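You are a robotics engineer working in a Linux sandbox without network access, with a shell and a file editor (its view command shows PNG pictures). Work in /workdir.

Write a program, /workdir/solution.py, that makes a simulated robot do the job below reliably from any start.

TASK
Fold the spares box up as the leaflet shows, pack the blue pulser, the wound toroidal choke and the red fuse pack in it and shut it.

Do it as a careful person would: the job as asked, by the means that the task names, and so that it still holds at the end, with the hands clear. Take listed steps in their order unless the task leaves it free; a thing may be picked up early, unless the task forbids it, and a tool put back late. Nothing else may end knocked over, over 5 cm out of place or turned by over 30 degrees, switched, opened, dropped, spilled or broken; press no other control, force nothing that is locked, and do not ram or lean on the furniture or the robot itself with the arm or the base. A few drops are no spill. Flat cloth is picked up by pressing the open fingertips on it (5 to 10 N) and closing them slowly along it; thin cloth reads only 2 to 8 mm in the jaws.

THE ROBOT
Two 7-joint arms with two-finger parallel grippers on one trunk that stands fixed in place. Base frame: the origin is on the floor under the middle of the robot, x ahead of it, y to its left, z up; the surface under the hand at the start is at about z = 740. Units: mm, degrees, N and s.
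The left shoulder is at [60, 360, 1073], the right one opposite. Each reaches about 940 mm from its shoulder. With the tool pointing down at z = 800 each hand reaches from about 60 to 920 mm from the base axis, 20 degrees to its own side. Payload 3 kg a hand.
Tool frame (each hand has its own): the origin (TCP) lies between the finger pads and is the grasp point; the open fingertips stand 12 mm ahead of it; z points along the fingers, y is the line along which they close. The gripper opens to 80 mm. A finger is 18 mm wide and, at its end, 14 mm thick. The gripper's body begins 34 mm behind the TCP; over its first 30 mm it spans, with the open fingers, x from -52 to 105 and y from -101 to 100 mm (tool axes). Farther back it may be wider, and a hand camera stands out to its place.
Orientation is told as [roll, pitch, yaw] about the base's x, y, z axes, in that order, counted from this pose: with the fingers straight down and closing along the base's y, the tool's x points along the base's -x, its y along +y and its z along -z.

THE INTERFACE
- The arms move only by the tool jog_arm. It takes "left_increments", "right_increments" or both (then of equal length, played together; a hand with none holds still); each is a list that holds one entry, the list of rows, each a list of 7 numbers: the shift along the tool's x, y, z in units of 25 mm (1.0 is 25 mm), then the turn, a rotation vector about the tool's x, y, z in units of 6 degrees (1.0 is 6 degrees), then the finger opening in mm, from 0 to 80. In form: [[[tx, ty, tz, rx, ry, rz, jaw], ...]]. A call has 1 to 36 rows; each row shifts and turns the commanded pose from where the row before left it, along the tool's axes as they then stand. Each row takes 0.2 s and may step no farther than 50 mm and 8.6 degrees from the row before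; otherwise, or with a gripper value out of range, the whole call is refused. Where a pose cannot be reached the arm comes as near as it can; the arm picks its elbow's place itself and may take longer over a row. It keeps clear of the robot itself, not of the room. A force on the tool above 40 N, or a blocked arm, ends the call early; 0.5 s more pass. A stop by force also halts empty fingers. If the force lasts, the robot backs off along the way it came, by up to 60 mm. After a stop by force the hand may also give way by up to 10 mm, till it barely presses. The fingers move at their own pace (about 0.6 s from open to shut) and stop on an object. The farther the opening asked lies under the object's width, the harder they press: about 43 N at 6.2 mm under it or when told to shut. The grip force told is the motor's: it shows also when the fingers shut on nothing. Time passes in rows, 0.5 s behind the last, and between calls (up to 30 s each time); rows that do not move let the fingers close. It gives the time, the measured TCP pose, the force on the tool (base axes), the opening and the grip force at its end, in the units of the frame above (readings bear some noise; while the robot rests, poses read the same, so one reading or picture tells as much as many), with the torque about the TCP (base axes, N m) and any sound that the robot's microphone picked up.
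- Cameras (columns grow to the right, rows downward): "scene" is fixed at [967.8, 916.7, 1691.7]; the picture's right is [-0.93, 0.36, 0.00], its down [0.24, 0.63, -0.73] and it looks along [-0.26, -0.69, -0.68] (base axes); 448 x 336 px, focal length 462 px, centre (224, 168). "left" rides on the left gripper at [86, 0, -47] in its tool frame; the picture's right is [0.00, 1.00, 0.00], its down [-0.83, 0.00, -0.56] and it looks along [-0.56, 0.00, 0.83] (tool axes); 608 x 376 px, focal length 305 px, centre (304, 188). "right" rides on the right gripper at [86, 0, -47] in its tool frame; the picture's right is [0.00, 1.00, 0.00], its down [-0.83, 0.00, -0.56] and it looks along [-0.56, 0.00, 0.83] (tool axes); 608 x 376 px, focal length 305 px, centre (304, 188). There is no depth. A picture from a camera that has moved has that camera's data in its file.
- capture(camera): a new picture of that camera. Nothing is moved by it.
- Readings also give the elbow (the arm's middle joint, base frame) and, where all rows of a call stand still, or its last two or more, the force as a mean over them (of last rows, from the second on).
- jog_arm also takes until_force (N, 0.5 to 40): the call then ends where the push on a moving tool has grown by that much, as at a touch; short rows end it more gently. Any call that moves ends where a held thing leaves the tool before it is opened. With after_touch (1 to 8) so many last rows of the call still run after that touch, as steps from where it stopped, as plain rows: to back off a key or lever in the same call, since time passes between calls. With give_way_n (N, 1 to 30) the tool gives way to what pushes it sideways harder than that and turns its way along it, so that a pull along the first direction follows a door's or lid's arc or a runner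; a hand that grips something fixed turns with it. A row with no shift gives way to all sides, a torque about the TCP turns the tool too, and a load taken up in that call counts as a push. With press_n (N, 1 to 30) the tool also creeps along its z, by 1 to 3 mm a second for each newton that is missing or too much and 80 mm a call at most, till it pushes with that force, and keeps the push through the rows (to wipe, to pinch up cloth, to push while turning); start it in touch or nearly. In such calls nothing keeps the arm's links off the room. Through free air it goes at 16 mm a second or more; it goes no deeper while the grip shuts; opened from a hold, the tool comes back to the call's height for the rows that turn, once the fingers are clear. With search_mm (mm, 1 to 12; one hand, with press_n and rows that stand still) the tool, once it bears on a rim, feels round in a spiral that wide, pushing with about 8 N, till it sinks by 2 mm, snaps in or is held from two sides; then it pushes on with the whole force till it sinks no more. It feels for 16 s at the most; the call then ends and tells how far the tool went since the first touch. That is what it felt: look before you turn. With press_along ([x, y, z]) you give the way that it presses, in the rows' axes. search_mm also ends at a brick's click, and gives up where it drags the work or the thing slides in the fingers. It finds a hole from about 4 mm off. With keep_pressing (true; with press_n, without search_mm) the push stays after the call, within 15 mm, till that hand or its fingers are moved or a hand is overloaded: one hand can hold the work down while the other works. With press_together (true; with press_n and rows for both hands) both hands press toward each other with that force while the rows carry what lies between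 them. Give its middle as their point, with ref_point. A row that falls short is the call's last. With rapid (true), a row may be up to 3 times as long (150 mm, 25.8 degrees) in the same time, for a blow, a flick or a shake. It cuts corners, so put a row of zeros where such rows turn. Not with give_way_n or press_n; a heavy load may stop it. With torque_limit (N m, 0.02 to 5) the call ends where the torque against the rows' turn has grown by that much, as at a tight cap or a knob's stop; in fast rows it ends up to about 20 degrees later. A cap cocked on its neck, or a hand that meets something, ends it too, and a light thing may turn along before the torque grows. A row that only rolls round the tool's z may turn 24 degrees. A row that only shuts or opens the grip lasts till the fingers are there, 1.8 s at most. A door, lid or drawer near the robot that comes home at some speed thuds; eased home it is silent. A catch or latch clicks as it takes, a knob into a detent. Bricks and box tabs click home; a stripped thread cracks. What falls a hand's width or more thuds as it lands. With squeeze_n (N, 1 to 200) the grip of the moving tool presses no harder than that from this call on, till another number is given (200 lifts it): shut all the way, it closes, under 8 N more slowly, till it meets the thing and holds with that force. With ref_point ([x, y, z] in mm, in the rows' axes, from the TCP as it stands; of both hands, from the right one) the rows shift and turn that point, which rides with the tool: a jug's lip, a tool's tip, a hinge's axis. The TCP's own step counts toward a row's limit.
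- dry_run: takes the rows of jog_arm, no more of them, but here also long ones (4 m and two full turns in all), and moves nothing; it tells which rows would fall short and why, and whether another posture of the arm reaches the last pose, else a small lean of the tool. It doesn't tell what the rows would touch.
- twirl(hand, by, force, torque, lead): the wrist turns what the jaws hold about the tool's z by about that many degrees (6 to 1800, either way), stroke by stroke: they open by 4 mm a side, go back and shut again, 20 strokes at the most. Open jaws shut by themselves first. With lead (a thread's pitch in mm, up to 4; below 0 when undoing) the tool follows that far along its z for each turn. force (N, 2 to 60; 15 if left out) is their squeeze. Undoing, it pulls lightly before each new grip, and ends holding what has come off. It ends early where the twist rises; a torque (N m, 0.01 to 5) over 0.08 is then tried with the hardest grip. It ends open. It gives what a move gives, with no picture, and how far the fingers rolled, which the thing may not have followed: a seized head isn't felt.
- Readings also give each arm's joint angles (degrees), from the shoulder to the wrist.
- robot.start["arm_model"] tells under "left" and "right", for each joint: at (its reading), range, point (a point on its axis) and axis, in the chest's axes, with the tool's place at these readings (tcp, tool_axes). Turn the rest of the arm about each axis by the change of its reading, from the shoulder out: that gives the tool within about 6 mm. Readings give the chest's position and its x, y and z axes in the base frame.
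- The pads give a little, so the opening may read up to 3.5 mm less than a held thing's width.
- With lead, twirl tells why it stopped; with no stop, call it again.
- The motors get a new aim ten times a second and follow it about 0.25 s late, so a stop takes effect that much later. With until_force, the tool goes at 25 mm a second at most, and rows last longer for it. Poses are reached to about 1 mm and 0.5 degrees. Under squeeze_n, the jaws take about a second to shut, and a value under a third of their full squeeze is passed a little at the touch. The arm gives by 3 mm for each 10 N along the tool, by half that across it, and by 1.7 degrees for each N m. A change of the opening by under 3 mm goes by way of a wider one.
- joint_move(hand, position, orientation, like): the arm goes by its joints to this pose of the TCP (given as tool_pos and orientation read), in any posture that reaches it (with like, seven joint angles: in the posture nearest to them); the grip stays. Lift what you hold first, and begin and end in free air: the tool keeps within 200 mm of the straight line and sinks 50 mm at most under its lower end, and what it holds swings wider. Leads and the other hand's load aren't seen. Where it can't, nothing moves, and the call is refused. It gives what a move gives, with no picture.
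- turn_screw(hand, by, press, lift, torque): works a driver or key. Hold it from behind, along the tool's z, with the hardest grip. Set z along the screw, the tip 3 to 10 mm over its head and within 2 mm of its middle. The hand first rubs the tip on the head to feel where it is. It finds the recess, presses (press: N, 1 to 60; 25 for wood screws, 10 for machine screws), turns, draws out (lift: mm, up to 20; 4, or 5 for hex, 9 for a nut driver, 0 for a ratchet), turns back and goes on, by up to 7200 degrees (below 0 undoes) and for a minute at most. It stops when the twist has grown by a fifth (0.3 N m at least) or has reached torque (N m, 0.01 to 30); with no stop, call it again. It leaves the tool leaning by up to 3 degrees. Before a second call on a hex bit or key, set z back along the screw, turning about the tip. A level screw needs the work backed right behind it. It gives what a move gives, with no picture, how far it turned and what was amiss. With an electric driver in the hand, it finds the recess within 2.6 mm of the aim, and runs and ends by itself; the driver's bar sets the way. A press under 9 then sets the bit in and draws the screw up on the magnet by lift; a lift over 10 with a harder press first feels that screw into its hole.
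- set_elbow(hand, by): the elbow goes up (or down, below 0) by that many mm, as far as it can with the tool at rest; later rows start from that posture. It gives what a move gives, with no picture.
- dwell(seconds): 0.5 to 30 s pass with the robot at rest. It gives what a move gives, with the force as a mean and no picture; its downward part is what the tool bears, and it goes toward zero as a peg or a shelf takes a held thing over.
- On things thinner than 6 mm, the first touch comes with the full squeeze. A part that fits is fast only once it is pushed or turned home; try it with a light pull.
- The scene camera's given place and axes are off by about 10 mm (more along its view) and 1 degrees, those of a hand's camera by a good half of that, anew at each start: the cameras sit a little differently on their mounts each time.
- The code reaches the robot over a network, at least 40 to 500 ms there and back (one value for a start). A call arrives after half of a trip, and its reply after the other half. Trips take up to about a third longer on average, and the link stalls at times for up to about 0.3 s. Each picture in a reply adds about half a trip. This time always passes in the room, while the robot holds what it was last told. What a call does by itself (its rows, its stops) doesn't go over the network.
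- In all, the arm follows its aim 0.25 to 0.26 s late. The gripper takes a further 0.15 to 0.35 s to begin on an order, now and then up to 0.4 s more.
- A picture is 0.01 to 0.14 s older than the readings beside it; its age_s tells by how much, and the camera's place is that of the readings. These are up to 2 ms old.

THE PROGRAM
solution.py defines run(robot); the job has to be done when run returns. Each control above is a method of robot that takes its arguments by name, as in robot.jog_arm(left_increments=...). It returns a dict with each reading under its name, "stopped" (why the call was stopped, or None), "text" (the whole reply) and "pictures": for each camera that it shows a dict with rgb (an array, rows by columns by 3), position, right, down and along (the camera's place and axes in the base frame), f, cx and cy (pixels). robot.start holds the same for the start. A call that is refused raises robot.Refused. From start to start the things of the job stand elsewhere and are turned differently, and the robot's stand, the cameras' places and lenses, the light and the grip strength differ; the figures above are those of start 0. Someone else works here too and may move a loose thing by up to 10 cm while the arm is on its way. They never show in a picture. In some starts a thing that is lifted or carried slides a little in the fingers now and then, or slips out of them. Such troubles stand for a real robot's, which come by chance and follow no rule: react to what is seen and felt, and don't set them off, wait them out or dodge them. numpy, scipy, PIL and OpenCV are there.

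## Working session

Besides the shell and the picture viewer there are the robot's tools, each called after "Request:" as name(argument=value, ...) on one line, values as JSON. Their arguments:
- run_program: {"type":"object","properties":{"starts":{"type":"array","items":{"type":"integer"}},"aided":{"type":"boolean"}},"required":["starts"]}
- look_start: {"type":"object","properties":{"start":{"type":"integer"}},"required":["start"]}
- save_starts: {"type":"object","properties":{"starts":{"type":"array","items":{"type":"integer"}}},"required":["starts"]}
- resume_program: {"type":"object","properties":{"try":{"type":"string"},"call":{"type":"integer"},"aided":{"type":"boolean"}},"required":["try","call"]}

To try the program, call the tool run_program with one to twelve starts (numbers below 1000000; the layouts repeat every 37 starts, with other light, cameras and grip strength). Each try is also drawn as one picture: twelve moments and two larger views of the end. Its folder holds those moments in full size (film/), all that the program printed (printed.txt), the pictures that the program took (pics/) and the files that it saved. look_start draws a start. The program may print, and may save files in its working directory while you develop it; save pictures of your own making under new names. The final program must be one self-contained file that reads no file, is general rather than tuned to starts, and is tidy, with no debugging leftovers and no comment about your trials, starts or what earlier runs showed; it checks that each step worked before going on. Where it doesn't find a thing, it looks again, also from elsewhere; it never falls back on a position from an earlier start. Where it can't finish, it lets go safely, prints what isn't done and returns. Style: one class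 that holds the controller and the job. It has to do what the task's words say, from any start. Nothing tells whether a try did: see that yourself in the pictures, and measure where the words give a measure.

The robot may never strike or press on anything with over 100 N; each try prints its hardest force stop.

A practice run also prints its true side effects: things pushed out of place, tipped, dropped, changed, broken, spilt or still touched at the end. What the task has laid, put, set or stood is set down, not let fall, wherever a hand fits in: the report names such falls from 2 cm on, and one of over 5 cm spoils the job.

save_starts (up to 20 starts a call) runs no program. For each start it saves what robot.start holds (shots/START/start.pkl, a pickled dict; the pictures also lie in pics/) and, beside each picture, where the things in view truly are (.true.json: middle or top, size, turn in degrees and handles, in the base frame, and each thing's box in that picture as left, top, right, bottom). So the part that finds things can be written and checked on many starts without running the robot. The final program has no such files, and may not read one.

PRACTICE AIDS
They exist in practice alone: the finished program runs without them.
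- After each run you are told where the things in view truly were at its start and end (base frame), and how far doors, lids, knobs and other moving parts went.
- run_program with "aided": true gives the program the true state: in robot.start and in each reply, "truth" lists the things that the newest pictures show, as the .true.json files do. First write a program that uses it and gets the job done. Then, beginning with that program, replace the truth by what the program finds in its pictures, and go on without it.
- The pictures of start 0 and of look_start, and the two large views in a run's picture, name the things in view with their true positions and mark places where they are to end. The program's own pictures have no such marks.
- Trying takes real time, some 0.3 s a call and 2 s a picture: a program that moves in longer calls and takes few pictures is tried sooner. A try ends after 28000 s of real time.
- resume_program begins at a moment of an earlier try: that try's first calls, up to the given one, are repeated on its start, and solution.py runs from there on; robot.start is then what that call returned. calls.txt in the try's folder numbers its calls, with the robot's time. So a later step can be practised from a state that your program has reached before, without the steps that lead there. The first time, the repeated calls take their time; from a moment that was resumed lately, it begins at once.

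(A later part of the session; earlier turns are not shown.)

Request:
resume_program(try="160_start506", call=137, aided=true)

```text
start 506: the program ran to its end; ended at 414 s after 26 calls; force stops 0; side effects: none; picture: runs/168_start506/film.png
truly, at the start (base frame, mm): spares box middle [541.0, -37.0, 741.0], turned -80.0 degrees; blue pulser middle [769.0, -202.0, 750.0], turned -125.0 degrees; spares box inside top [542.0, -37.0, 743.0], turned -80.0 degrees; wound toroidal choke middle [679.0, -194.0, 750.0], turned -137.0 degrees; red fuse pack middle [263.0, -281.0, 750.0], turned -46.0 degrees; leaflet middle [531.0, -387.0, 873.0], turned 176.0 degrees; spares box left back ear middle [624.0, 84.0, 741.0], turned to 0.0 degrees (shut 90.0, open 0.0); spares box left side middle [523.0, 67.0, 741.0], turned to 0.0 degrees (shut 90.0, open 0.0); spares box left lid wing middle [726.0, 91.0, 741.0], turned to 0.0 degrees (shut 90.0, open 0.0); spares box back wall middle [642.0, -20.0, 741.0], turned to -0.0 degrees (shut 90.0, open 0.0); spares box left front ear middle [420.0, 50.0, 741.0], turned to -0.0 degrees (shut 90.0, open 0.0); spares box lid middle [739.0, -4.0, 741.0], turned to 0.0 degrees (shut 90.0, open 0.0); spares box right front ear middle [455.0, -159.0, 741.0], turned to -0.0 degrees (shut 90.0, open 0.0); spares box front wall middle [439.0, -54.0, 741.0], turned to -0.0 degrees (shut 90.0, open 0.0); spares box right back ear middle [659.0, -124.0, 741.0], turned to 0.0 degrees (shut 90.0, open 0.0); spares box right side middle [558.0, -141.0, 741.0], turned to 0.0 degrees (shut 90.0, open 0.0)
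truly, at the end (base frame, mm): spares box middle [551.0, -39.0, 742.0], turned -80.0 degrees; blue pulser middle [769.0, -202.0, 750.0], turned -125.0 degrees; spares box inside top [552.0, -39.0, 743.0], turned -80.0 degrees; wound toroidal choke middle [679.0, -194.0, 750.0], turned -137.0 degrees; red fuse pack middle [263.0, -281.0, 750.0], turned -46.0 degrees; spares box wall top middle [476.0, -52.0, 790.0], turned to 88.4 degrees (shut 90.0, open 0.0); spares box inner wall middle [479.0, -52.0, 766.0], turned to 90.8 degrees (shut 90.0, open 0.0); spares box front wall middle [472.0, -53.0, 766.0], turned to 89.4 degrees (shut 90.0, open 0.0); spares box right front ear middle [485.0, -104.0, 766.0], turned to 89.6 degrees (shut 90.0, open 0.0); spares box left back ear middle [616.0, 28.0, 766.0], turned to 88.6 degrees (shut 90.0, open 0.0); spares box left front ear middle [467.0, -1.0, 766.0], turned to 89.6 degrees (shut 90.0, open 0.0); spares box back wall middle [652.0, -22.0, 742.0], turned to -0.0 degrees (shut 90.0, open 0.0); spares box right back ear middle [636.0, -80.0, 765.0], turned to 87.5 degrees (shut 90.0, open 0.0); spares box right side middle [565.0, -120.0, 766.0], turned to 90.0 degrees (shut 90.0, open 0.0); spares box lid middle [749.0, -5.0, 742.0], turned to 0.0 degrees (shut 90.0, open 0.0); spares box left side middle [536.0, 41.0, 766.0], turned to 89.3 degrees (shut 90.0, open 0.0)
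truly, parts that move: spares box left back ear turns from 90 (shut) to 0 (open) degrees: 0 at the start, 0 to 98 on the way, 88.6 at the end; spares box left side turns from 90 (shut) to 0 (open) degrees: 0 at the start, 0 to 92 on the way, 89.3 at the end; spares box left lid wing turns from 90 (shut) to 0 (open) degrees: 0 at the start, 0 to 0.2 on the way, 0.2 at the end; spares box back wall turns from 90 (shut) to 0 (open) degrees: -0 at the start, -2.7 to 0.7 on the way, -0 at the end; spares box left front ear turns from 90 (shut) to 0 (open) degrees: -0 at the start, -0 to 90.2 on the way, 89.6 at the end; spares box lid turns from 90 (shut) to 0 (open) degrees: 0 at the start, -2.4 to 0.2 on the way, 0 at the end; spares box right front ear turns from 90 (shut) to 0 (open) degrees: -0 at the start, -0 to 90.2 on the way, 89.6 at the end; spares box front wall turns from 90 (shut) to 0 (open) degrees: -0 at the start, -0 to 90.7 on the way, 89.4 at the end
```

```bash
cd /workdir && sed 's/  */ /g; s/\[ /[/g' runs/168_start506/log.txt | grep -v " part \|joint_move" | cut -c1-165
```

```text
#138 station t355 A[0.2 77.7 130.6] F[-1 0 0] w80 B[16.7 -101.9 129.6] F[0 0 0] w40 | box=[-1 0]-0t0 LS=88 RS=88 LF=86 RF=86 LB=89 RB=88 FW=52 WT=9 IW=84 el=4
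#141 hold_and_reach t362 B[16.2 -102.9 68.6] F[0 1 0] w40 A[0.7 76.9 69.8] F[1 -1 0] w80 | el=2 er=-5
#143 hold_and_reach t365 B[15.7 -103.2 45.7] F[0 0 1] w40 A[0. 77.9 48.7] F[-1 0 4] w80 | FW=47 IW=103
#144 bear_on t367 A[0.6 79.2 48.5] F[-3 0 8] w79 | LB=87 RB=86
#145 bear_on t369 A[0.6 79.2 48.3] F[-1 1 11] w79 | 
#146 roll_front t372 A[0.7 75.3 45.4] F[0 1 6] w61 | LS=92 RS=92 LF=88 RF=88 LB=94 RB=93
#147 roll_front t377 B[16. -64.6 11.4] F[0 1 3] w29 | box=[0 3]-0t0 LF=90 RF=90 LB=98 RB=98 FW=90 WT=16 IW=135 er=-3 // stopped in row 20 (right hand): the held thin
#148 roll_front t379 B[16.9 -66.6 14.8] F[0 0 2] w29 A[1. 75.8 45.5] F[1 -1 7] w61 | box=[1 0]-0t0 LB=93 RB=93 WT=14
#149 roll_front t381 B[17.3 -73.8 11.7] F[-2 3 0] w16 | box=[0 -2]-0t0 LB=90 RB=90 WT=36 IW=132
#150 roll_front t383 B[17. -77.3 11. ] F[-1 -1 -1] w10 | box=[0 -3]-0t0 RB=88 WT=53 IW=125
#151 roll_front t385 B[16.2 -77. 10.6] F[2 -3 1] w9 | box=[-1 -1]-0t0 RB=91 WT=58 IW=121
#152 roll_front t389 A[-19.4 113.6 78.6] F[0 0 -1] w61 | box=[-1 0]-0t0 RB=88
#153 press_tabs t393 B[14.8 -69.2 6.7] F[1 -11 34] w12 | box=[-2 6]-0t0 WT=69 IW=108
#154 press_tabs t395 B[15.9 -74.1 7.3] F[0 2 9] w9 | box=[0 2]-0t0 LS=90 WT=66 IW=114
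#155 press_tabs t398 B[15.2 -70.5 4.8] F[3 -11 28] w12 | box=[-1 4]-0t0 RS=90 WT=88 IW=93 // heard: click, click
#156 press_tabs t401 B[16.5 -74.4 5. ] F[-2 1 8] w9 | box=[0 2]-0t0
#157 press_tabs t404 B[16.7 -76.5 8.1] F[-1 0 -1] w70 | box=[0 -2]-0t0 WT=86
#158 press_tabs t408 B[16.6 -75.5 53.1] F[-1 -1 0] w0 | er=-1
#159 bear_on t410 B[16.6 -74.2 51.3] F[4 -8 26] w0 | 
#160 bear_on t412 B[16.6 -74. 51. ] F[5 -10 31] w0 | WT=90 IW=91
#161 rise t413 A[-20.6 114.1 129.1] F[0 0 -1] w61 B[17.3 -74.9 128.7] F[0 0 0] w0 | box=[0 -1]-0t0 WT=88
#163 fit q0.79 err[-1.2 -0.4 -0.2] 
```

```bash
cd /workdir && dev/final && awk 'length>120' solution.py; cp solution.py /tmp/final_169.py; rm -rf /tmp/src_169; cp -r src /tmp/src_169; wc -l solution.py
```

```text
1417 solution.py
```

Request:
run_program(starts=[480,481,482,483,484,485,486,487,488,489,490,491])

```text
start 480: the program ran to its end; ended at 666 s after 269 calls; force stops 0; side effects: none; picture: runs/169_start480/film.png
truly, at the start (base frame, mm): spares box middle [588.0, 109.0, 741.0], turned -45.0 degrees; blue pulser middle [876.0, 24.0, 750.0], turned 69.0 degrees; spares box inside top [589.0, 110.0, 743.0], turned -45.0 degrees; wound toroidal choke middle [732.0, -69.0, 750.0], turned 166.0 degrees; red fuse pack middle [619.0, -121.0, 750.0], turned 176.0 degrees; leaflet middle [880.0, -203.0, 873.0], turned -132.0 degrees; spares box left back ear middle [585.0, 256.0, 741.0], turned to 0.0 degrees (shut 90.0, open 0.0); spares box left side middle [513.0, 183.0, 741.0], turned to 0.0 degrees (shut 90.0, open 0.0); spares box back wall middle [660.0, 182.0, 741.0], turned to -0.0 degrees (shut 90.0, open 0.0); spares box left lid wing middle [664.0, 321.0, 741.0], turned to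 0.0 degrees (shut 90.0, open 0.0); spares box left front ear middle [439.0, 109.0, 741.0], turned to -0.0 degrees (shut 90.0, open 0.0); spares box right front ear middle [588.0, -40.0, 741.0], turned to -0.0 degrees (shut 90.0, open 0.0); spares box lid middle [730.0, 252.0, 741.0], turned to 0.0 degrees (shut 90.0, open 0.0); spares box front wall middle [515.0, 36.0, 741.0], turned to -0.0 degrees (shut 90.0, open 0.0); spares box right back ear middle [735.0, 107.0, 741.0], turned to 0.0 degrees (shut 90.0, open 0.0); spares box wall top middle [496.0, 16.0, 741.0], turned to -0.0 degrees (shut 90.0, open 0.0)
truly, at the end (base frame, mm): spares box wall top middle [452.0, -51.0, 790.0], turned to 86.3 degrees (shut 90.0, open 0.0); spares box lid middle [509.0, 8.0, 787.0], turned to 92.8 degrees (shut 90.0, open 0.0); spares box inner wall middle [455.0, -48.0, 766.0], turned to 92.8 degrees (shut 90.0, open 0.0); spares box front wall middle [450.0, -53.0, 766.0], turned to 89.4 degrees (shut 90.0, open 0.0); spares box lid flap middle [458.0, -45.0, 765.0], turned to 87.2 degrees (shut 90.0, open 0.0); spares box back wall middle [560.0, 62.0, 766.0], turned to 89.3 degrees (shut 90.0, open 0.0); spares box right lid wing middle [561.0, -45.0, 769.0], turned to 99.0 degrees (shut 90.0, open 0.0); spares box right side middle [564.0, -52.0, 766.0], turned to 89.8 degrees (shut 90.0, open 0.0); spares box left lid wing middle [453.0, 58.0, 769.0], turned to 98.8 degrees (shut 90.0, open 0.0); spares box left side middle [446.0, 61.0, 766.0], turned to 89.4 degrees (shut 90.0, open 0.0); small toroid middle [835.0, 406.0, 757.0], turned -137.0 degrees; leaflet middle [880.0, -203.0, 873.0], turned -132.0 degrees
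truly, parts that move: spares box left back ear turns from 90 (shut) to 0 (open) degrees: 0 at the start, -42.9 to 93.9 on the way, 89.5 at the end; spares box left side turns from 90 (shut) to 0 (open) degrees: 0 at the start, 0 to 150.5 on the way, 89.4 at the end; spares box back wall turns from 90 (shut) to 0 (open) degrees: -0 at the start, -0.9 to 90.5 on the way, 89.3 at the end; spares box left lid wing turns from 90 (shut) to 0 (open) degrees: 0 at the start, 0 to 172 on the way, 98.8 at the end; spares box left front ear turns from 90 (shut) to 0 (open) degrees: -0 at the start, -42.9 to 92 on the way, 89.6 at the end; spares box right front ear turns from 90 (shut) to 0 (open) degrees: -0 at the start, -48 to 92.1 on the way, 89.6 at the end; spares box lid turns from 90 (shut) to 0 (open) degrees: 0 at the start, -0.4 to 92.8 on the way, 92.8 at the end; spares box front wall turns from 90 (shut) to 0 (open) degrees: -0 at the start, -0.1 to 90.7 on the way, 89.4 at the end
fetching the blue pulser: the grasp missed

start 481: the program ran to its end; ended at 711 s after 327 calls; force stops 2, the hardest at 40 N; side effects: none; picture: runs/169_start481/film.png
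truly, at the start (base frame, mm): spares box middle [618.0, 92.0, 741.0], turned -38.0 degrees; blue pulser middle [853.0, 109.0, 750.0], turned -40.0 degrees; spares box inside top [619.0, 94.0, 743.0], turned -38.0 degrees; wound toroidal choke middle [607.0, -269.0, 750.0], turned 133.0 degrees; red fuse pack middle [693.0, -104.0, 750.0], turned -79.0 degrees; spares box left side middle [535.0, 158.0, 741.0], turned to 0.0 degrees (shut 90.0, open 0.0); spares box left back ear middle [599.0, 238.0, 741.0], turned to 0.0 degrees (shut 90.0, open 0.0); spares box left front ear middle [470.0, 75.0, 741.0], turned to -0.0 degrees (shut 90.0, open 0.0); spares box back wall middle [682.0, 173.0, 741.0], turned to -0.0 degrees (shut 90.0, open 0.0); spares box front wall middle [554.0, 11.0, 741.0], turned to -0.0 degrees (shut 90.0, open 0.0); spares box left lid wing middle [670.0, 312.0, 741.0], turned to 0.0 degrees (shut 90.0, open 0.0); spares box wall top middle [537.0, -10.0, 741.0], turned to -0.0 degrees (shut 90.0, open 0.0); spares box inner wall middle [520.0, -31.0, 741.0], turned to 0.0 degrees (shut 90.0, open 0.0); spares box lid middle [743.0, 250.0, 741.0], turned to 0.0 degrees (shut 90.0, open 0.0); spares box right front ear middle [635.0, -56.0, 741.0], turned to -0.0 degrees (shut 90.0, open 0.0); spares box right side middle [701.0, 27.0, 741.0], turned to 0.0 degrees (shut 90.0, open 0.0)
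truly, at the end (base frame, mm): spares box wall top middle [476.0, -98.0, 790.0], turned to 83.1 degrees (shut 90.0, open 0.0); spares box lid middle [528.0, -35.0, 789.0], turned to 92.0 degrees (shut 90.0, open 0.0); spares box lid flap middle [481.0, -92.0, 768.0], turned to 87.9 degrees (shut 90.0, open 0.0); spares box inner wall middle [478.0, -95.0, 767.0], turned to 96.0 degrees (shut 90.0, open 0.0); spares box front wall middle [474.0, -101.0, 766.0], turned to 89.4 degrees (shut 90.0, open 0.0); spares box back wall middle [576.0, 21.0, 766.0], turned to 88.6 degrees (shut 90.0, open 0.0); spares box right lid wing middle [584.0, -85.0, 770.0], turned to 98.5 degrees (shut 90.0, open 0.0); spares box right side middle [587.0, -92.0, 766.0], turned to 89.2 degrees (shut 90.0, open 0.0); spares box left lid wing middle [469.0, 10.0, 770.0], turned to 98.1 degrees (shut 90.0, open 0.0); spares box left side middle [462.0, 12.0, 766.0], turned to 89.2 degrees (shut 90.0, open 0.0); leaflet middle [919.0, -151.0, 873.0], turned -129.0 degrees
truly, parts that move: spares box left side turns from 90 (shut) to 0 (open) degrees: 0 at the start, 0 to 150.3 on the way, 89.2 at the end; spares box left back ear turns from 90 (shut) to 0 (open) degrees: 0 at the start, -41.9 to 100 on the way, 89.5 at the end; spares box left front ear turns from 90 (shut) to 0 (open) degrees: -0 at the start, -41.9 to 90.7 on the way, 89.6 at the end; spares box back wall turns from 90 (shut) to 0 (open) degrees: -0 at the start, -1.4 to 90.5 on the way, 88.6 at the end; spares box front wall turns from 90 (shut) to 0 (open) degrees: -0 at the start, -0.2 to 90.7 on the way, 89.4 at the end; spares box left lid wing turns from 90 (shut) to 0 (open) degrees: 0 at the start, -0.1 to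 171.2 on the way, 98.1 at the end; spares box wall top turns from 90 (shut) to 0 (open) degrees: -0 at the start, -0 to 87 on the way, 83.1 at the end; spares box inner wall turns from 90 (shut) to 0 (open) degrees: 0 at the start, 0 to 140.3 on the way, 96 at the end
packing the blue pulser: stopped in row 3 (right hand): the held thing left the tool

start 482: the program ran to its end; ended at 705 s after 275 calls; force stops 0; side effects: none; picture: runs/169_start482/film.png
truly, at the start (base frame, mm): spares box middle [553.0, 31.0, 741.0], turned -91.0 degrees; blue pulser middle [772.0, -183.0, 750.0], turned 91.0 degrees; spares box inside top [555.0, 31.0, 743.0], turned -91.0 degrees; wound toroidal choke middle [447.0, -240.0, 750.0], turned -167.0 degrees; red fuse pack middle [642.0, -201.0, 750.0], turned 151.0 degrees; leaflet middle [589.0, -381.0, 873.0], turned 179.0 degrees; spares box left side middle [555.0, 136.0, 741.0], turned to -0.0 degrees (shut 90.0, open 0.0); spares box left back ear middle [658.0, 134.0, 741.0], turned to 0.0 degrees (shut 90.0, open 0.0); spares box back wall middle [656.0, 29.0, 741.0], turned to -0.0 degrees (shut 90.0, open 0.0); spares box left front ear middle [450.0, 138.0, 741.0], turned to -0.0 degrees (shut 90.0, open 0.0); spares box left lid wing middle [759.0, 122.0, 741.0], turned to 0.0 degrees (shut 90.0, open 0.0); spares box front wall middle [450.0, 33.0, 741.0], turned to -0.0 degrees (shut 90.0, open 0.0); spares box lid middle [754.0, 27.0, 741.0], turned to 0.0 degrees (shut 90.0, open 0.0); spares box wall top middle [422.0, 33.0, 741.0], turned to -0.0 degrees (shut 90.0, open 0.0); spares box right side middle [551.0, -75.0, 741.0], turned to 0.0 degrees (shut 90.0, open 0.0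); spares box right back ear middle [654.0, -77.0, 741.0], turned to 0.0 degrees (shut 90.0, open 0.0)
truly, at the end (base frame, mm): spares box middle [432.0, 25.0, 741.0], turned -88.0 degrees; spares box wall top middle [356.0, 22.0, 790.0], turned to 83.6 degrees (shut 90.0, open 0.0); spares box lid middle [439.0, 25.0, 788.0], turned to 93.3 degrees (shut 90.0, open 0.0); spares box lid flap middle [365.0, 22.0, 767.0], turned to 86.4 degrees (shut 90.0, open 0.0); spares box inner wall middle [360.0, 22.0, 767.0], turned to 95.5 degrees (shut 90.0, open 0.0); spares box front wall middle [353.0, 22.0, 766.0], turned to 89.4 degrees (shut 90.0, open 0.0); spares box back wall middle [512.0, 28.0, 766.0], turned to 87.7 degrees (shut 90.0, open 0.0); spares box right lid wing middle [439.0, -49.0, 770.0], turned to 99.1 degrees (shut 90.0, open 0.0); spares box right side middle [435.0, -56.0, 766.0], turned to 89.9 degrees (shut 90.0, open 0.0); spares box left lid wing middle [434.0, 99.0, 770.0], turned to 98.8 degrees (shut 90.0, open 0.0); spares box left side middle [429.0, 107.0, 766.0], turned to 89.4 degrees (shut 90.0, open 0.0); small toroid middle [941.0, 49.0, 757.0], turned 176.0 degrees; leaflet middle [589.0, -381.0, 873.0], turned 179.0 degrees
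truly, parts that move: spares box left side turns from 90 (shut) to 0 (open) degrees: -0 at the start, -0 to 151 on the way, 89.4 at the end; spares box left back ear turns from 90 (shut) to 0 (open) degrees: 0 at the start, -44.4 to 94.5 on the way, 89.4 at the end; spares box back wall turns from 90 (shut) to 0 (open) degrees: -0 at the start, -0.5 to 90.5 on the way, 87.7 at the end; spares box left front ear turns from 90 (shut) to 0 (open) degrees: -0 at the start, -44.4 to 91.5 on the way, 89.6 at the end; spares box left lid wing turns from 90 (shut) to 0 (open) degrees: 0 at the start, 0 to 172 on the way, 98.8 at the end; spares box front wall turns from 90 (shut) to 0 (open) degrees: -0 at the start, -0.1 to 90.6 on the way, 89.4 at the end; spares box lid turns from 90 (shut) to 0 (open) degrees: 0 at the start, -0.4 to 93.3 on the way, 93.3 at the end; spares box wall top turns from 90 (shut) to 0 (open) degrees: -0 at the start, -0 to 89.5 on the way, 83.6 at the end

start 483: the program ran to its end; ended at 644 s after 292 calls; force stops 3, the hardest at 40 N; side effects: none; picture: runs/169_start483/film.png
truly, at the start (base frame, mm): spares box middle [456.0, 159.0, 741.0], turned -43.0 degrees; blue pulser middle [899.0, 335.0, 750.0], turned 22.0 degrees; spares box inside top [457.0, 160.0, 743.0], turned -43.0 degrees; wound toroidal choke middle [560.0, -57.0, 750.0], turned -56.0 degrees; red fuse pack middle [604.0, 22.0, 750.0], turned -137.0 degrees; spares box left lid wing middle [527.0, 373.0, 741.0], turned to 0.0 degrees (shut 90.0, open 0.0); spares box left back ear middle [450.0, 306.0, 741.0], turned to 0.0 degrees (shut 90.0, open 0.0); spares box lid middle [594.0, 305.0, 741.0], turned to 0.0 degrees (shut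 90.0, open 0.0); spares box back wall middle [527.0, 234.0, 741.0], turned to -0.0 degrees (shut 90.0, open 0.0); spares box left side middle [379.0, 232.0, 741.0], turned to 0.0 degrees (shut 90.0, open 0.0); spares box lid flap middle [659.0, 373.0, 741.0], turned to 0.0 degrees (shut 90.0, open 0.0); spares box right lid wing middle [666.0, 242.0, 741.0], turned to 0.0 degrees (shut 90.0, open 0.0); spares box right back ear middle [603.0, 161.0, 741.0], turned to 0.0 degrees (shut 90.0, open 0.0); leaflet middle [823.0, -22.0, 873.0], turned -131.0 degrees; spares box right side middle [532.0, 86.0, 741.0], turned to 0.0 degrees (shut 90.0, open 0.0); spares box left front ear middle [307.0, 155.0, 741.0], turned to -0.0 degrees (shut 90.0, open 0.0)
truly, at the end (base frame, mm): spares box middle [414.0, 91.0, 741.0], turned -41.0 degrees; spares box wall top middle [364.0, 33.0, 790.0], turned to 85.2 degrees (shut 90.0, open 0.0); spares box lid middle [419.0, 96.0, 791.0], turned to 91.6 degrees (shut 90.0, open 0.0); spares box lid flap middle [370.0, 40.0, 773.0], turned to 87.9 degrees (shut 90.0, open 0.0); spares box inner wall middle [367.0, 36.0, 766.0], turned to 94.0 degrees (shut 90.0, open 0.0); spares box front wall middle [362.0, 31.0, 766.0], turned to 89.4 degrees (shut 90.0, open 0.0); spares box back wall middle [466.0, 152.0, 766.0], turned to 87.3 degrees (shut 90.0, open 0.0); spares box right lid wing middle [473.0, 45.0, 773.0], turned to 98.6 degrees (shut 90.0, open 0.0); spares box right side middle [476.0, 38.0, 766.0], turned to 89.6 degrees (shut 90.0, open 0.0); spares box left lid wing middle [360.0, 142.0, 773.0], turned to 98.4 degrees (shut 90.0, open 0.0); spares box left side middle [352.0, 144.0, 766.0], turned to 89.3 degrees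 (shut 90.0, open 0.0); leaflet middle [823.0, -22.0, 873.0], turned -131.0 degrees
truly, parts that move: spares box left lid wing turns from 90 (shut) to 0 (open) degrees: 0 at the start, 0 to 172 on the way, 98.4 at the end; spares box left back ear turns from 90 (shut) to 0 (open) degrees: 0 at the start, -45.1 to 96.4 on the way, 89.4 at the end; spares box lid turns from 90 (shut) to 0 (open) degrees: 0 at the start, -0.5 to 91.6 on the way, 91.6 at the end; spares box back wall turns from 90 (shut) to 0 (open) degrees: -0 at the start, -0.9 to 90.5 on the way, 87.3 at the end; spares box left side turns from 90 (shut) to 0 (open) degrees: 0 at the start, 0 to 151.6 on the way, 89.3 at the end; spares box lid flap turns from 90 (shut) to 0 (open) degrees: 0 at the start, 0 to 117.5 on the way, 87.9 at the end; spares box right lid wing turns from 90 (shut) to 0 (open) degrees: 0 at the start, 0 to 172 on the way, 98.6 at the end; spares box right back ear turns from 90 (shut) to 0 (open) degrees: 0 at the start, -55.2 to 95.8 on the way, 89.4 at the end

start 484: the program ran to its end; ended at 689 s after 286 calls; force stops 1, the hardest at 40 N; side effects: none; picture: runs/169_start484/film.png
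truly, at the start (base frame, mm): spares box middle [572.0, 82.0, 741.0], turned -59.0 degrees; blue pulser middle [883.0, 86.0, 750.0], turned -49.0 degrees; spares box inside top [574.0, 83.0, 743.0], turned -59.0 degrees; wound toroidal choke middle [775.0, -4.0, 750.0], turned -177.0 degrees; red fuse pack middle [513.0, -185.0, 750.0], turned 100.0 degrees; spares box left back ear middle [605.0, 226.0, 741.0], turned to 0.0 degrees (shut 90.0, open 0.0); spares box left side middle [517.0, 173.0, 741.0], turned to 0.0 degrees (shut 90.0, open 0.0); spares box left lid wing middle [697.0, 270.0, 741.0], turned to 0.0 degrees (shut 90.0, open 0.0); spares box back wall middle [660.0, 136.0, 741.0], turned to -0.0 degrees (shut 90.0, open 0.0); spares box lid middle [744.0, 187.0, 741.0], turned to 0.0 degrees (shut 90.0, open 0.0); leaflet middle [903.0, -110.0, 873.0], turned -135.0 degrees; spares box right front ear middle [537.0, -62.0, 741.0], turned to -0.0 degrees (shut 90.0, open 0.0); spares box left front ear middle [428.0, 118.0, 741.0], turned to -0.0 degrees (shut 90.0, open 0.0); spares box right side middle [627.0, -8.0, 741.0], turned to 0.0 degrees (shut 90.0, open 0.0); spares box lid flap middle [824.0, 235.0, 741.0], turned to 0.0 degrees (shut 90.0, open 0.0); spares box front wall middle [484.0, 29.0, 741.0], turned to -0.0 degrees (shut 90.0, open 0.0)
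truly, at the end (base frame, mm): spares box wall top middle [443.0, -15.0, 790.0], turned to 85.7 degrees (shut 90.0, open 0.0); spares box lid middle [511.0, 32.0, 788.0], turned to 93.3 degrees (shut 90.0, open 0.0); spares box lid flap middle [449.0, -10.0, 768.0], turned to 86.3 degrees (shut 90.0, open 0.0); spares box inner wall middle [446.0, -13.0, 766.0], turned to 93.4 degrees (shut 90.0, open 0.0); spares box front wall middle [440.0, -17.0, 766.0], turned to 89.4 degrees (shut 90.0, open 0.0); spares box back wall middle [571.0, 74.0, 766.0], turned to 87.5 degrees (shut 90.0, open 0.0); spares box right lid wing middle [551.0, -30.0, 770.0], turned to 98.6 degrees (shut 90.0, open 0.0); spares box right side middle [552.0, -39.0, 766.0], turned to 90.2 degrees (shut 90.0, open 0.0); spares box left lid wing middle [466.0, 92.0, 770.0], turned to 98.6 degrees (shut 90.0, open 0.0); spares box left side middle [458.0, 96.0, 766.0], turned to 89.4 degrees (shut 90.0, open 0.0); leaflet middle [903.0, -110.0, 873.0], turned -135.0 degrees; small toroid middle [832.0, 401.0, 757.0], turned -135.0 degrees
truly, parts that move: spares box left back ear turns from 90 (shut) to 0 (open) degrees: 0 at the start, -45.1 to 97.2 on the way, 89.4 at the end; spares box left side turns from 90 (shut) to 0 (open) degrees: 0 at the start, 0 to 151.1 on the way, 89.4 at the end; spares box left lid wing turns from 90 (shut) to 0 (open) degrees: 0 at the start, 0 to 172 on the way, 98.6 at the end; spares box back wall turns from 90 (shut) to 0 (open) degrees: -0 at the start, -0.8 to 90.5 on the way, 87.5 at the end; spares box lid turns from 90 (shut) to 0 (open) degrees: 0 at the start, -0.4 to 93.3 on the way, 93.3 at the end; spares box right front ear turns from 90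 (shut) to 0 (open) degrees: -0 at the start, -53 to 91.2 on the way, 89.6 at the end; spares box left front ear turns from 90 (shut) to 0 (open) degrees: -0 at the start, -45.2 to 90.9 on the way, 89.6 at the end; spares box right side turns from 90 (shut) to 0 (open) degrees: 0 at the start, 0 to 153.4 on the way, 90.2 at the end
fetching the blue pulser: stopped in row 7 (left hand): the held thing left the tool

start 485: the program ran to its end; ended at 640 s after 301 calls; force stops 2, the hardest at 40 N; side effects: none; picture: runs/169_start485/film.png
truly, at the start (base frame, mm): spares box middle [505.0, -14.0, 741.0], turned -90.0 degrees; blue pulser middle [556.0, -195.0, 750.0], turned -71.0 degrees; spares box inside top [507.0, -14.0, 743.0], turned -90.0 degrees; wound toroidal choke middle [652.0, -195.0, 750.0], turned 15.0 degrees; red fuse pack middle [365.0, -227.0, 750.0], turned -136.0 degrees; leaflet middle [515.0, -393.0, 873.0], turned 176.0 degrees; spares box right front ear middle [400.0, -119.0, 741.0], turned to -0.0 degrees (shut 90.0, open 0.0); spares box left front ear middle [401.0, 92.0, 741.0], turned to -0.0 degrees (shut 90.0, open 0.0); spares box front wall middle [402.0, -13.0, 741.0], turned to -0.0 degrees (shut 90.0, open 0.0); spares box wall top middle [375.0, -13.0, 741.0], turned to -0.0 degrees (shut 90.0, open 0.0); spares box inner wall middle [348.0, -13.0, 741.0], turned to 0.0 degrees (shut 90.0, open 0.0); spares box left side middle [506.0, 92.0, 741.0], turned to 0.0 degrees (shut 90.0, open 0.0); spares box right side middle [505.0, -120.0, 741.0], turned to 0.0 degrees (shut 90.0, open 0.0); spares box left back ear middle [609.0, 91.0, 741.0], turned to 0.0 degrees (shut 90.0, open 0.0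); spares box back wall middle [609.0, -15.0, 741.0], turned to -0.0 degrees (shut 90.0, open 0.0); spares box right back ear middle [607.0, -120.0, 741.0], turned to 0.0 degrees (shut 90.0, open 0.0)
truly, at the end (base frame, mm): spares box wall top middle [341.0, -27.0, 790.0], turned to 80.6 degrees (shut 90.0, open 0.0); spares box lid middle [425.0, -24.0, 789.0], turned to 92.6 degrees (shut 90.0, open 0.0); spares box lid flap middle [350.0, -27.0, 770.0], turned to 87.0 degrees (shut 90.0, open 0.0); spares box inner wall middle [345.0, -27.0, 767.0], turned to 98.4 degrees (shut 90.0, open 0.0); spares box front wall middle [338.0, -27.0, 766.0], turned to 89.5 degrees (shut 90.0, open 0.0); spares box back wall middle [498.0, -22.0, 766.0], turned to 87.4 degrees (shut 90.0, open 0.0); spares box right lid wing middle [424.0, -99.0, 771.0], turned to 98.8 degrees (shut 90.0, open 0.0); spares box right side middle [420.0, -106.0, 766.0], turned to 90.0 degrees (shut 90.0, open 0.0); spares box left lid wing middle [419.0, 50.0, 771.0], turned to 99.0 degrees (shut 90.0, open 0.0); spares box left side middle [415.0, 57.0, 766.0], turned to 89.4 degrees (shut 90.0, open 0.0); leaflet middle [515.0, -393.0, 873.0], turned 176.0 degrees
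truly, parts that move: spares box right front ear turns from 90 (shut) to 0 (open) degrees: -0 at the start, -54.3 to 90.1 on the way, 89.6 at the end; spares box left front ear turns from 90 (shut) to 0 (open) degrees: -0 at the start, -50.3 to 90.1 on the way, 89.6 at the end; spares box front wall turns from 90 (shut) to 0 (open) degrees: -0 at the start, -0.2 to 90.6 on the way, 89.5 at the end; spares box wall top turns from 90 (shut) to 0 (open) degrees: -0 at the start, -0 to 86.7 on the way, 80.6 at the end; spares box inner wall turns from 90 (shut) to 0 (open) degrees: 0 at the start, 0 to 133.8 on the way, 98.4 at the end; spares box left side turns from 90 (shut) to 0 (open) degrees: 0 at the start, 0 to 152.5 on the way, 89.4 at the end; spares box right side turns from 90 (shut) to 0 (open) degrees: 0 at the start, 0 to 154.4 on the way, 90 at the end; spares box left back ear turns from 90 (shut) to 0 (open) degrees: 0 at the start, -50.3 to 98 on the way, 89.4 at the end

start 486: the program ran to its end; ended at 631 s after 263 calls; force stops 0; side effects: none; picture: runs/169_start486/film.png
truly, at the start (base frame, mm): spares box middle [511.0, 4.0, 741.0], turned -66.0 degrees; blue pulser middle [845.0, -111.0, 750.0], turned 109.0 degrees; spares box inside top [512.0, 5.0, 743.0], turned -66.0 degrees; wound toroidal choke middle [710.0, -126.0, 750.0], turned 60.0 degrees; red fuse pack middle [448.0, -247.0, 750.0], turned 123.0 degrees; leaflet middle [627.0, -397.0, 873.0], turned -179.0 degrees; spares box left back ear middle [563.0, 142.0, 741.0], turned to 0.0 degrees (shut 90.0, open 0.0); spares box back wall middle [606.0, 45.0, 741.0], turned to -0.0 degrees (shut 90.0, open 0.0); spares box left side middle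 [469.0, 101.0, 741.0], turned to 0.0 degrees (shut 90.0, open 0.0); spares box left lid wing middle [660.0, 173.0, 741.0], turned to 0.0 degrees (shut 90.0, open 0.0); spares box lid middle [695.0, 84.0, 741.0], turned to -0.0 degrees (shut 90.0, open 0.0); spares box right back ear middle [647.0, -52.0, 741.0], turned to 0.0 degrees (shut 90.0, open 0.0); spares box right side middle [553.0, -93.0, 741.0], turned to -0.0 degrees (shut 90.0, open 0.0); spares box left front ear middle [373.0, 59.0, 741.0], turned to -0.0 degrees (shut 90.0, open 0.0); spares box right front ear middle [457.0, -135.0, 741.0], turned to -0.0 degrees (shut 90.0, open 0.0); spares box front wall middle [416.0, -37.0, 741.0], turned to -0.0 degrees (shut 90.0, open 0.0)
truly, at the end (base frame, mm): spares box wall top middle [433.0, -47.0, 790.0], turned to 82.7 degrees (shut 90.0, open 0.0); spares box lid middle [507.0, -11.0, 789.0], turned to 92.7 degrees (shut 90.0, open 0.0); spares box lid flap middle [440.0, -44.0, 770.0], turned to 86.9 degrees (shut 90.0, open 0.0); spares box inner wall middle [436.0, -46.0, 767.0], turned to 96.4 degrees (shut 90.0, open 0.0); spares box front wall middle [430.0, -49.0, 766.0], turned to 89.4 degrees (shut 90.0, open 0.0); spares box back wall middle [573.0, 21.0, 766.0], turned to 87.4 degrees (shut 90.0, open 0.0); spares box right lid wing middle [537.0, -79.0, 771.0], turned to 98.7 degrees (shut 90.0, open 0.0); spares box right side middle [536.0, -87.0, 766.0], turned to 91.4 degrees (shut 90.0, open 0.0); spares box left lid wing middle [472.0, 54.0, 771.0], turned to 98.5 degrees (shut 90.0, open 0.0); spares box left side middle [465.0, 59.0, 766.0], turned to 89.3 degrees (shut 90.0, open 0.0); small toroid middle [922.0, 45.0,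 757.0], turned 180.0 degrees; leaflet middle [627.0, -397.0, 873.0], turned -179.0 degrees
truly, parts that move: spares box left back ear turns from 90 (shut) to 0 (open) degrees: 0 at the start, -49.1 to 95.1 on the way, 89.4 at the end; spares box back wall turns from 90 (shut) to 0 (open) degrees: -0 at the start, -1 to 90.5 on the way, 87.4 at the end; spares box left side turns from 90 (shut) to 0 (open) degrees: 0 at the start, 0 to 152.2 on the way, 89.3 at the end; spares box left lid wing turns from 90 (shut) to 0 (open) degrees: 0 at the start, -0.1 to 172 on the way, 98.5 at the end; spares box lid turns from 90 (shut) to 0 (open) degrees: -0 at the start, -0.3 to 92.7 on the way, 92.7 at the end; spares box right back ear turns from 90 (shut) to 0 (open) degrees: 0 at the start, -61.8 to 94.7 on the way, 89.5 at the end; spares box right side turns from 90 (shut) to 0 (open) degrees: -0 at the start, -0 to 155.9 on the way, 91.4 at the end; spares box left front ear turns from 90 (shut) to 0 (open) degrees: -0 at the start, -49.1 to 90.9 on the way, 89.6 at the end

start 487: the program ran to its end; ended at 775 s after 298 calls; force stops 2, the hardest at 40 N; side effects: none; picture: runs/169_start487/film.png
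truly, at the start (base frame, mm): spares box middle [543.0, 48.0, 741.0], turned -58.0 degrees; blue pulser middle [872.0, 63.0, 750.0], turned 59.0 degrees; spares box inside top [545.0, 49.0, 743.0], turned -58.0 degrees; wound toroidal choke middle [612.0, -147.0, 750.0], turned -180.0 degrees; red fuse pack middle [770.0, -56.0, 750.0], turned -134.0 degrees; spares box right front ear middle [509.0, -97.0, 741.0], turned to -0.0 degrees (shut 90.0, open 0.0); spares box left back ear middle [575.0, 192.0, 741.0], turned to 0.0 degrees (shut 90.0, open 0.0); spares box right side middle [599.0, -42.0, 741.0], turned to 0.0 degrees (shut 90.0, open 0.0); spares box left lid wing middle [667.0, 236.0, 741.0], turned to 0.0 degrees (shut 90.0, open 0.0); spares box left side middle [488.0, 138.0, 741.0], turned to 0.0 degrees (shut 90.0, open 0.0); spares box inner wall middle [409.0, -35.0, 741.0], turned to 0.0 degrees (shut 90.0, open 0.0); spares box wall top middle [432.0, -21.0, 741.0], turned to -0.0 degrees (shut 90.0, open 0.0); spares box front wall middle [455.0, -6.0, 741.0], turned to -0.0 degrees (shut 90.0, open 0.0); spares box back wall middle [631.0, 102.0, 741.0], turned to -0.0 degrees (shut 90.0, open 0.0); spares box lid middle [715.0, 154.0, 741.0], turned to 0.0 degrees (shut 90.0, open 0.0); spares box left front ear middle [399.0, 83.0, 741.0], turned to -0.0 degrees (shut 90.0, open 0.0)
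truly, at the end (base frame, mm): spares box wall top middle [424.0, -39.0, 790.0], turned to 85.9 degrees (shut 90.0, open 0.0); spares box lid middle [493.0, 7.0, 788.0], turned to 92.8 degrees (shut 90.0, open 0.0); spares box lid flap middle [431.0, -35.0, 767.0], turned to 87.0 degrees (shut 90.0, open 0.0); spares box inner wall middle [427.0, -37.0, 766.0], turned to 93.2 degrees (shut 90.0, open 0.0); spares box front wall middle [422.0, -41.0, 766.0], turned to 89.4 degrees (shut 90.0, open 0.0); spares box back wall middle [554.0, 48.0, 766.0], turned to 88.3 degrees (shut 90.0, open 0.0); spares box right lid wing middle [532.0, -56.0, 770.0], turned to 99.1 degrees (shut 90.0, open 0.0); spares box right side middle [533.0, -65.0, 766.0], turned to 89.7 degrees (shut 90.0, open 0.0); spares box left lid wing middle [449.0, 67.0, 770.0], turned to 99.1 degrees (shut 90.0, open 0.0); spares box left side middle [442.0, 71.0, 766.0], turned to 89.3 degrees (shut 90.0, open 0.0); small toroid middle [832.0, 401.0, 757.0], turned -135.0 degrees; leaflet middle [878.0, -208.0, 873.0], turned -133.0 degrees
truly, parts that move: spares box right front ear turns from 90 (shut) to 0 (open) degrees: -0 at the start, -62.9 to 91 on the way, 89.6 at the end; spares box left back ear turns from 90 (shut) to 0 (open) degrees: 0 at the start, -57.6 to 94.8 on the way, 89.5 at the end; spares box right side turns from 90 (shut) to 0 (open) degrees: 0 at the start, 0 to 156.2 on the way, 89.7 at the end; spares box left lid wing turns from 90 (shut) to 0 (open) degrees: 0 at the start, -0.1 to 172 on the way, 99.1 at the end; spares box left side turns from 90 (shut) to 0 (open) degrees: 0 at the start, 0 to 154.6 on the way, 89.3 at the end; spares box inner wall turns from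 90 (shut) to 0 (open) degrees: 0 at the start, 0 to 131.6 on the way, 93.2 at the end; spares box wall top turns from 90 (shut) to 0 (open) degrees: -0 at the start, -0 to 89.5 on the way, 85.9 at the end; spares box front wall turns from 90 (shut) to 0 (open) degrees: -0 at the start, -0.1 to 90.7 on the way, 89.4 at the end

start 488: the program ran to its end; ended at 704 s after 343 calls; force stops 1, the hardest at 40 N; side effects: none; picture: runs/169_start488/film.png
truly, at the start (base frame, mm): spares box middle [473.0, 16.0, 741.0], turned -102.0 degrees; blue pulser middle [887.0, -150.0, 750.0], turned 63.0 degrees; spares box inside top [475.0, 16.0, 743.0], turned -102.0 degrees; wound toroidal choke middle [600.0, -209.0, 750.0], turned -51.0 degrees; red fuse pack middle [378.0, -232.0, 750.0], turned 106.0 degrees; leaflet middle [669.0, -364.0, 873.0], turned -178.0 degrees; spares box left back ear middle [595.0, 99.0, 741.0], turned to 0.0 degrees (shut 90.0, open 0.0); spares box left lid wing middle [692.0, 68.0, 741.0], turned to 0.0 degrees (shut 90.0, open 0.0); spares box left side middle [494.0, 120.0, 741.0], turned to 0.0 degrees (shut 90.0, open 0.0); spares box back wall middle [574.0, -5.0, 741.0], turned to -0.0 degrees (shut 90.0, open 0.0); spares box right back ear middle [552.0, -108.0, 741.0], turned to 0.0 degrees (shut 90.0, open 0.0); spares box right lid wing middle [654.0, -118.0, 741.0], turned to 0.0 degrees (shut 90.0, open 0.0); spares box lid middle [670.0, -24.0, 741.0], turned to 0.0 degrees (shut 90.0, open 0.0); spares box left front ear middle [391.0, 141.0, 741.0], turned to -0.0 degrees (shut 90.0, open 0.0); spares box right side middle [452.0, -87.0, 741.0], turned to 0.0 degrees (shut 90.0, open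 0.0); spares box lid flap middle [762.0, -43.0, 741.0], turned to 0.0 degrees (shut 90.0, open 0.0)
truly, at the end (base frame, mm): spares box inside top [467.0, 24.0, 743.0], turned -105.0 degrees; spares box wall top middle [392.0, 45.0, 790.0], turned to 83.6 degrees (shut 90.0, open 0.0); spares box lid middle [471.0, 23.0, 786.0], turned to 94.0 degrees (shut 90.0, open 0.0); spares box inner wall middle [396.0, 44.0, 767.0], turned to 95.5 degrees (shut 90.0, open 0.0); spares box front wall middle [389.0, 46.0, 766.0], turned to 89.4 degrees (shut 90.0, open 0.0); spares box lid flap middle [400.0, 43.0, 764.0], turned to 85.9 degrees (shut 90.0, open 0.0); spares box back wall middle [542.0, 4.0, 766.0], turned to 88.4 degrees (shut 90.0, open 0.0); spares box left lid wing middle [489.0, 95.0, 768.0], turned to 98.4 degrees (shut 90.0, open 0.0); spares box left side middle [487.0, 103.0, 766.0], turned to 90.0 degrees (shut 90.0, open 0.0); spares box right lid wing middle [450.0, -48.0, 768.0], turned to 98.7 degrees (shut 90.0, open 0.0); spares box right side middle [444.0, -54.0, 766.0], turned to 89.6 degrees (shut 90.0, open 0.0); leaflet middle [669.0, -364.0, 873.0], turned -178.0 degrees; small toroid middle [972.0, 45.0, 757.0], turned 180.0 degrees
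truly, parts that move: spares box left back ear turns from 90 (shut) to 0 (open) degrees: 0 at the start, -59.8 to 94.4 on the way, 89.5 at the end; spares box left lid wing turns from 90 (shut) to 0 (open) degrees: 0 at the start, 0 to 172 on the way, 98.4 at the end; spares box left side turns from 90 (shut) to 0 (open) degrees: 0 at the start, 0 to 155.3 on the way, 90 at the end; spares box back wall turns from 90 (shut) to 0 (open) degrees: -0 at the start, -1 to 90.5 on the way, 88.4 at the end; spares box right back ear turns from 90 (shut) to 0 (open) degrees: 0 at the start, -48.3 to 94.7 on the way, 89.5 at the end; spares box right lid wing turns from 90 (shut) to 0 (open) degrees: 0 at the start, 0 to 172 on the way, 98.7 at the end; spares box lid turns from 90 (shut) to 0 (open) degrees: 0 at the start, -0.5 to 94 on the way, 94 at the end; spares box left front ear turns from 90 (shut) to 0 (open) degrees: -0 at the start, -59.8 to 90.7 on the way, 89.6 at the end

start 489: the program ran to its end; ended at 735 s after 304 calls; force stops 0; side effects: none; picture: runs/169_start489/film.png
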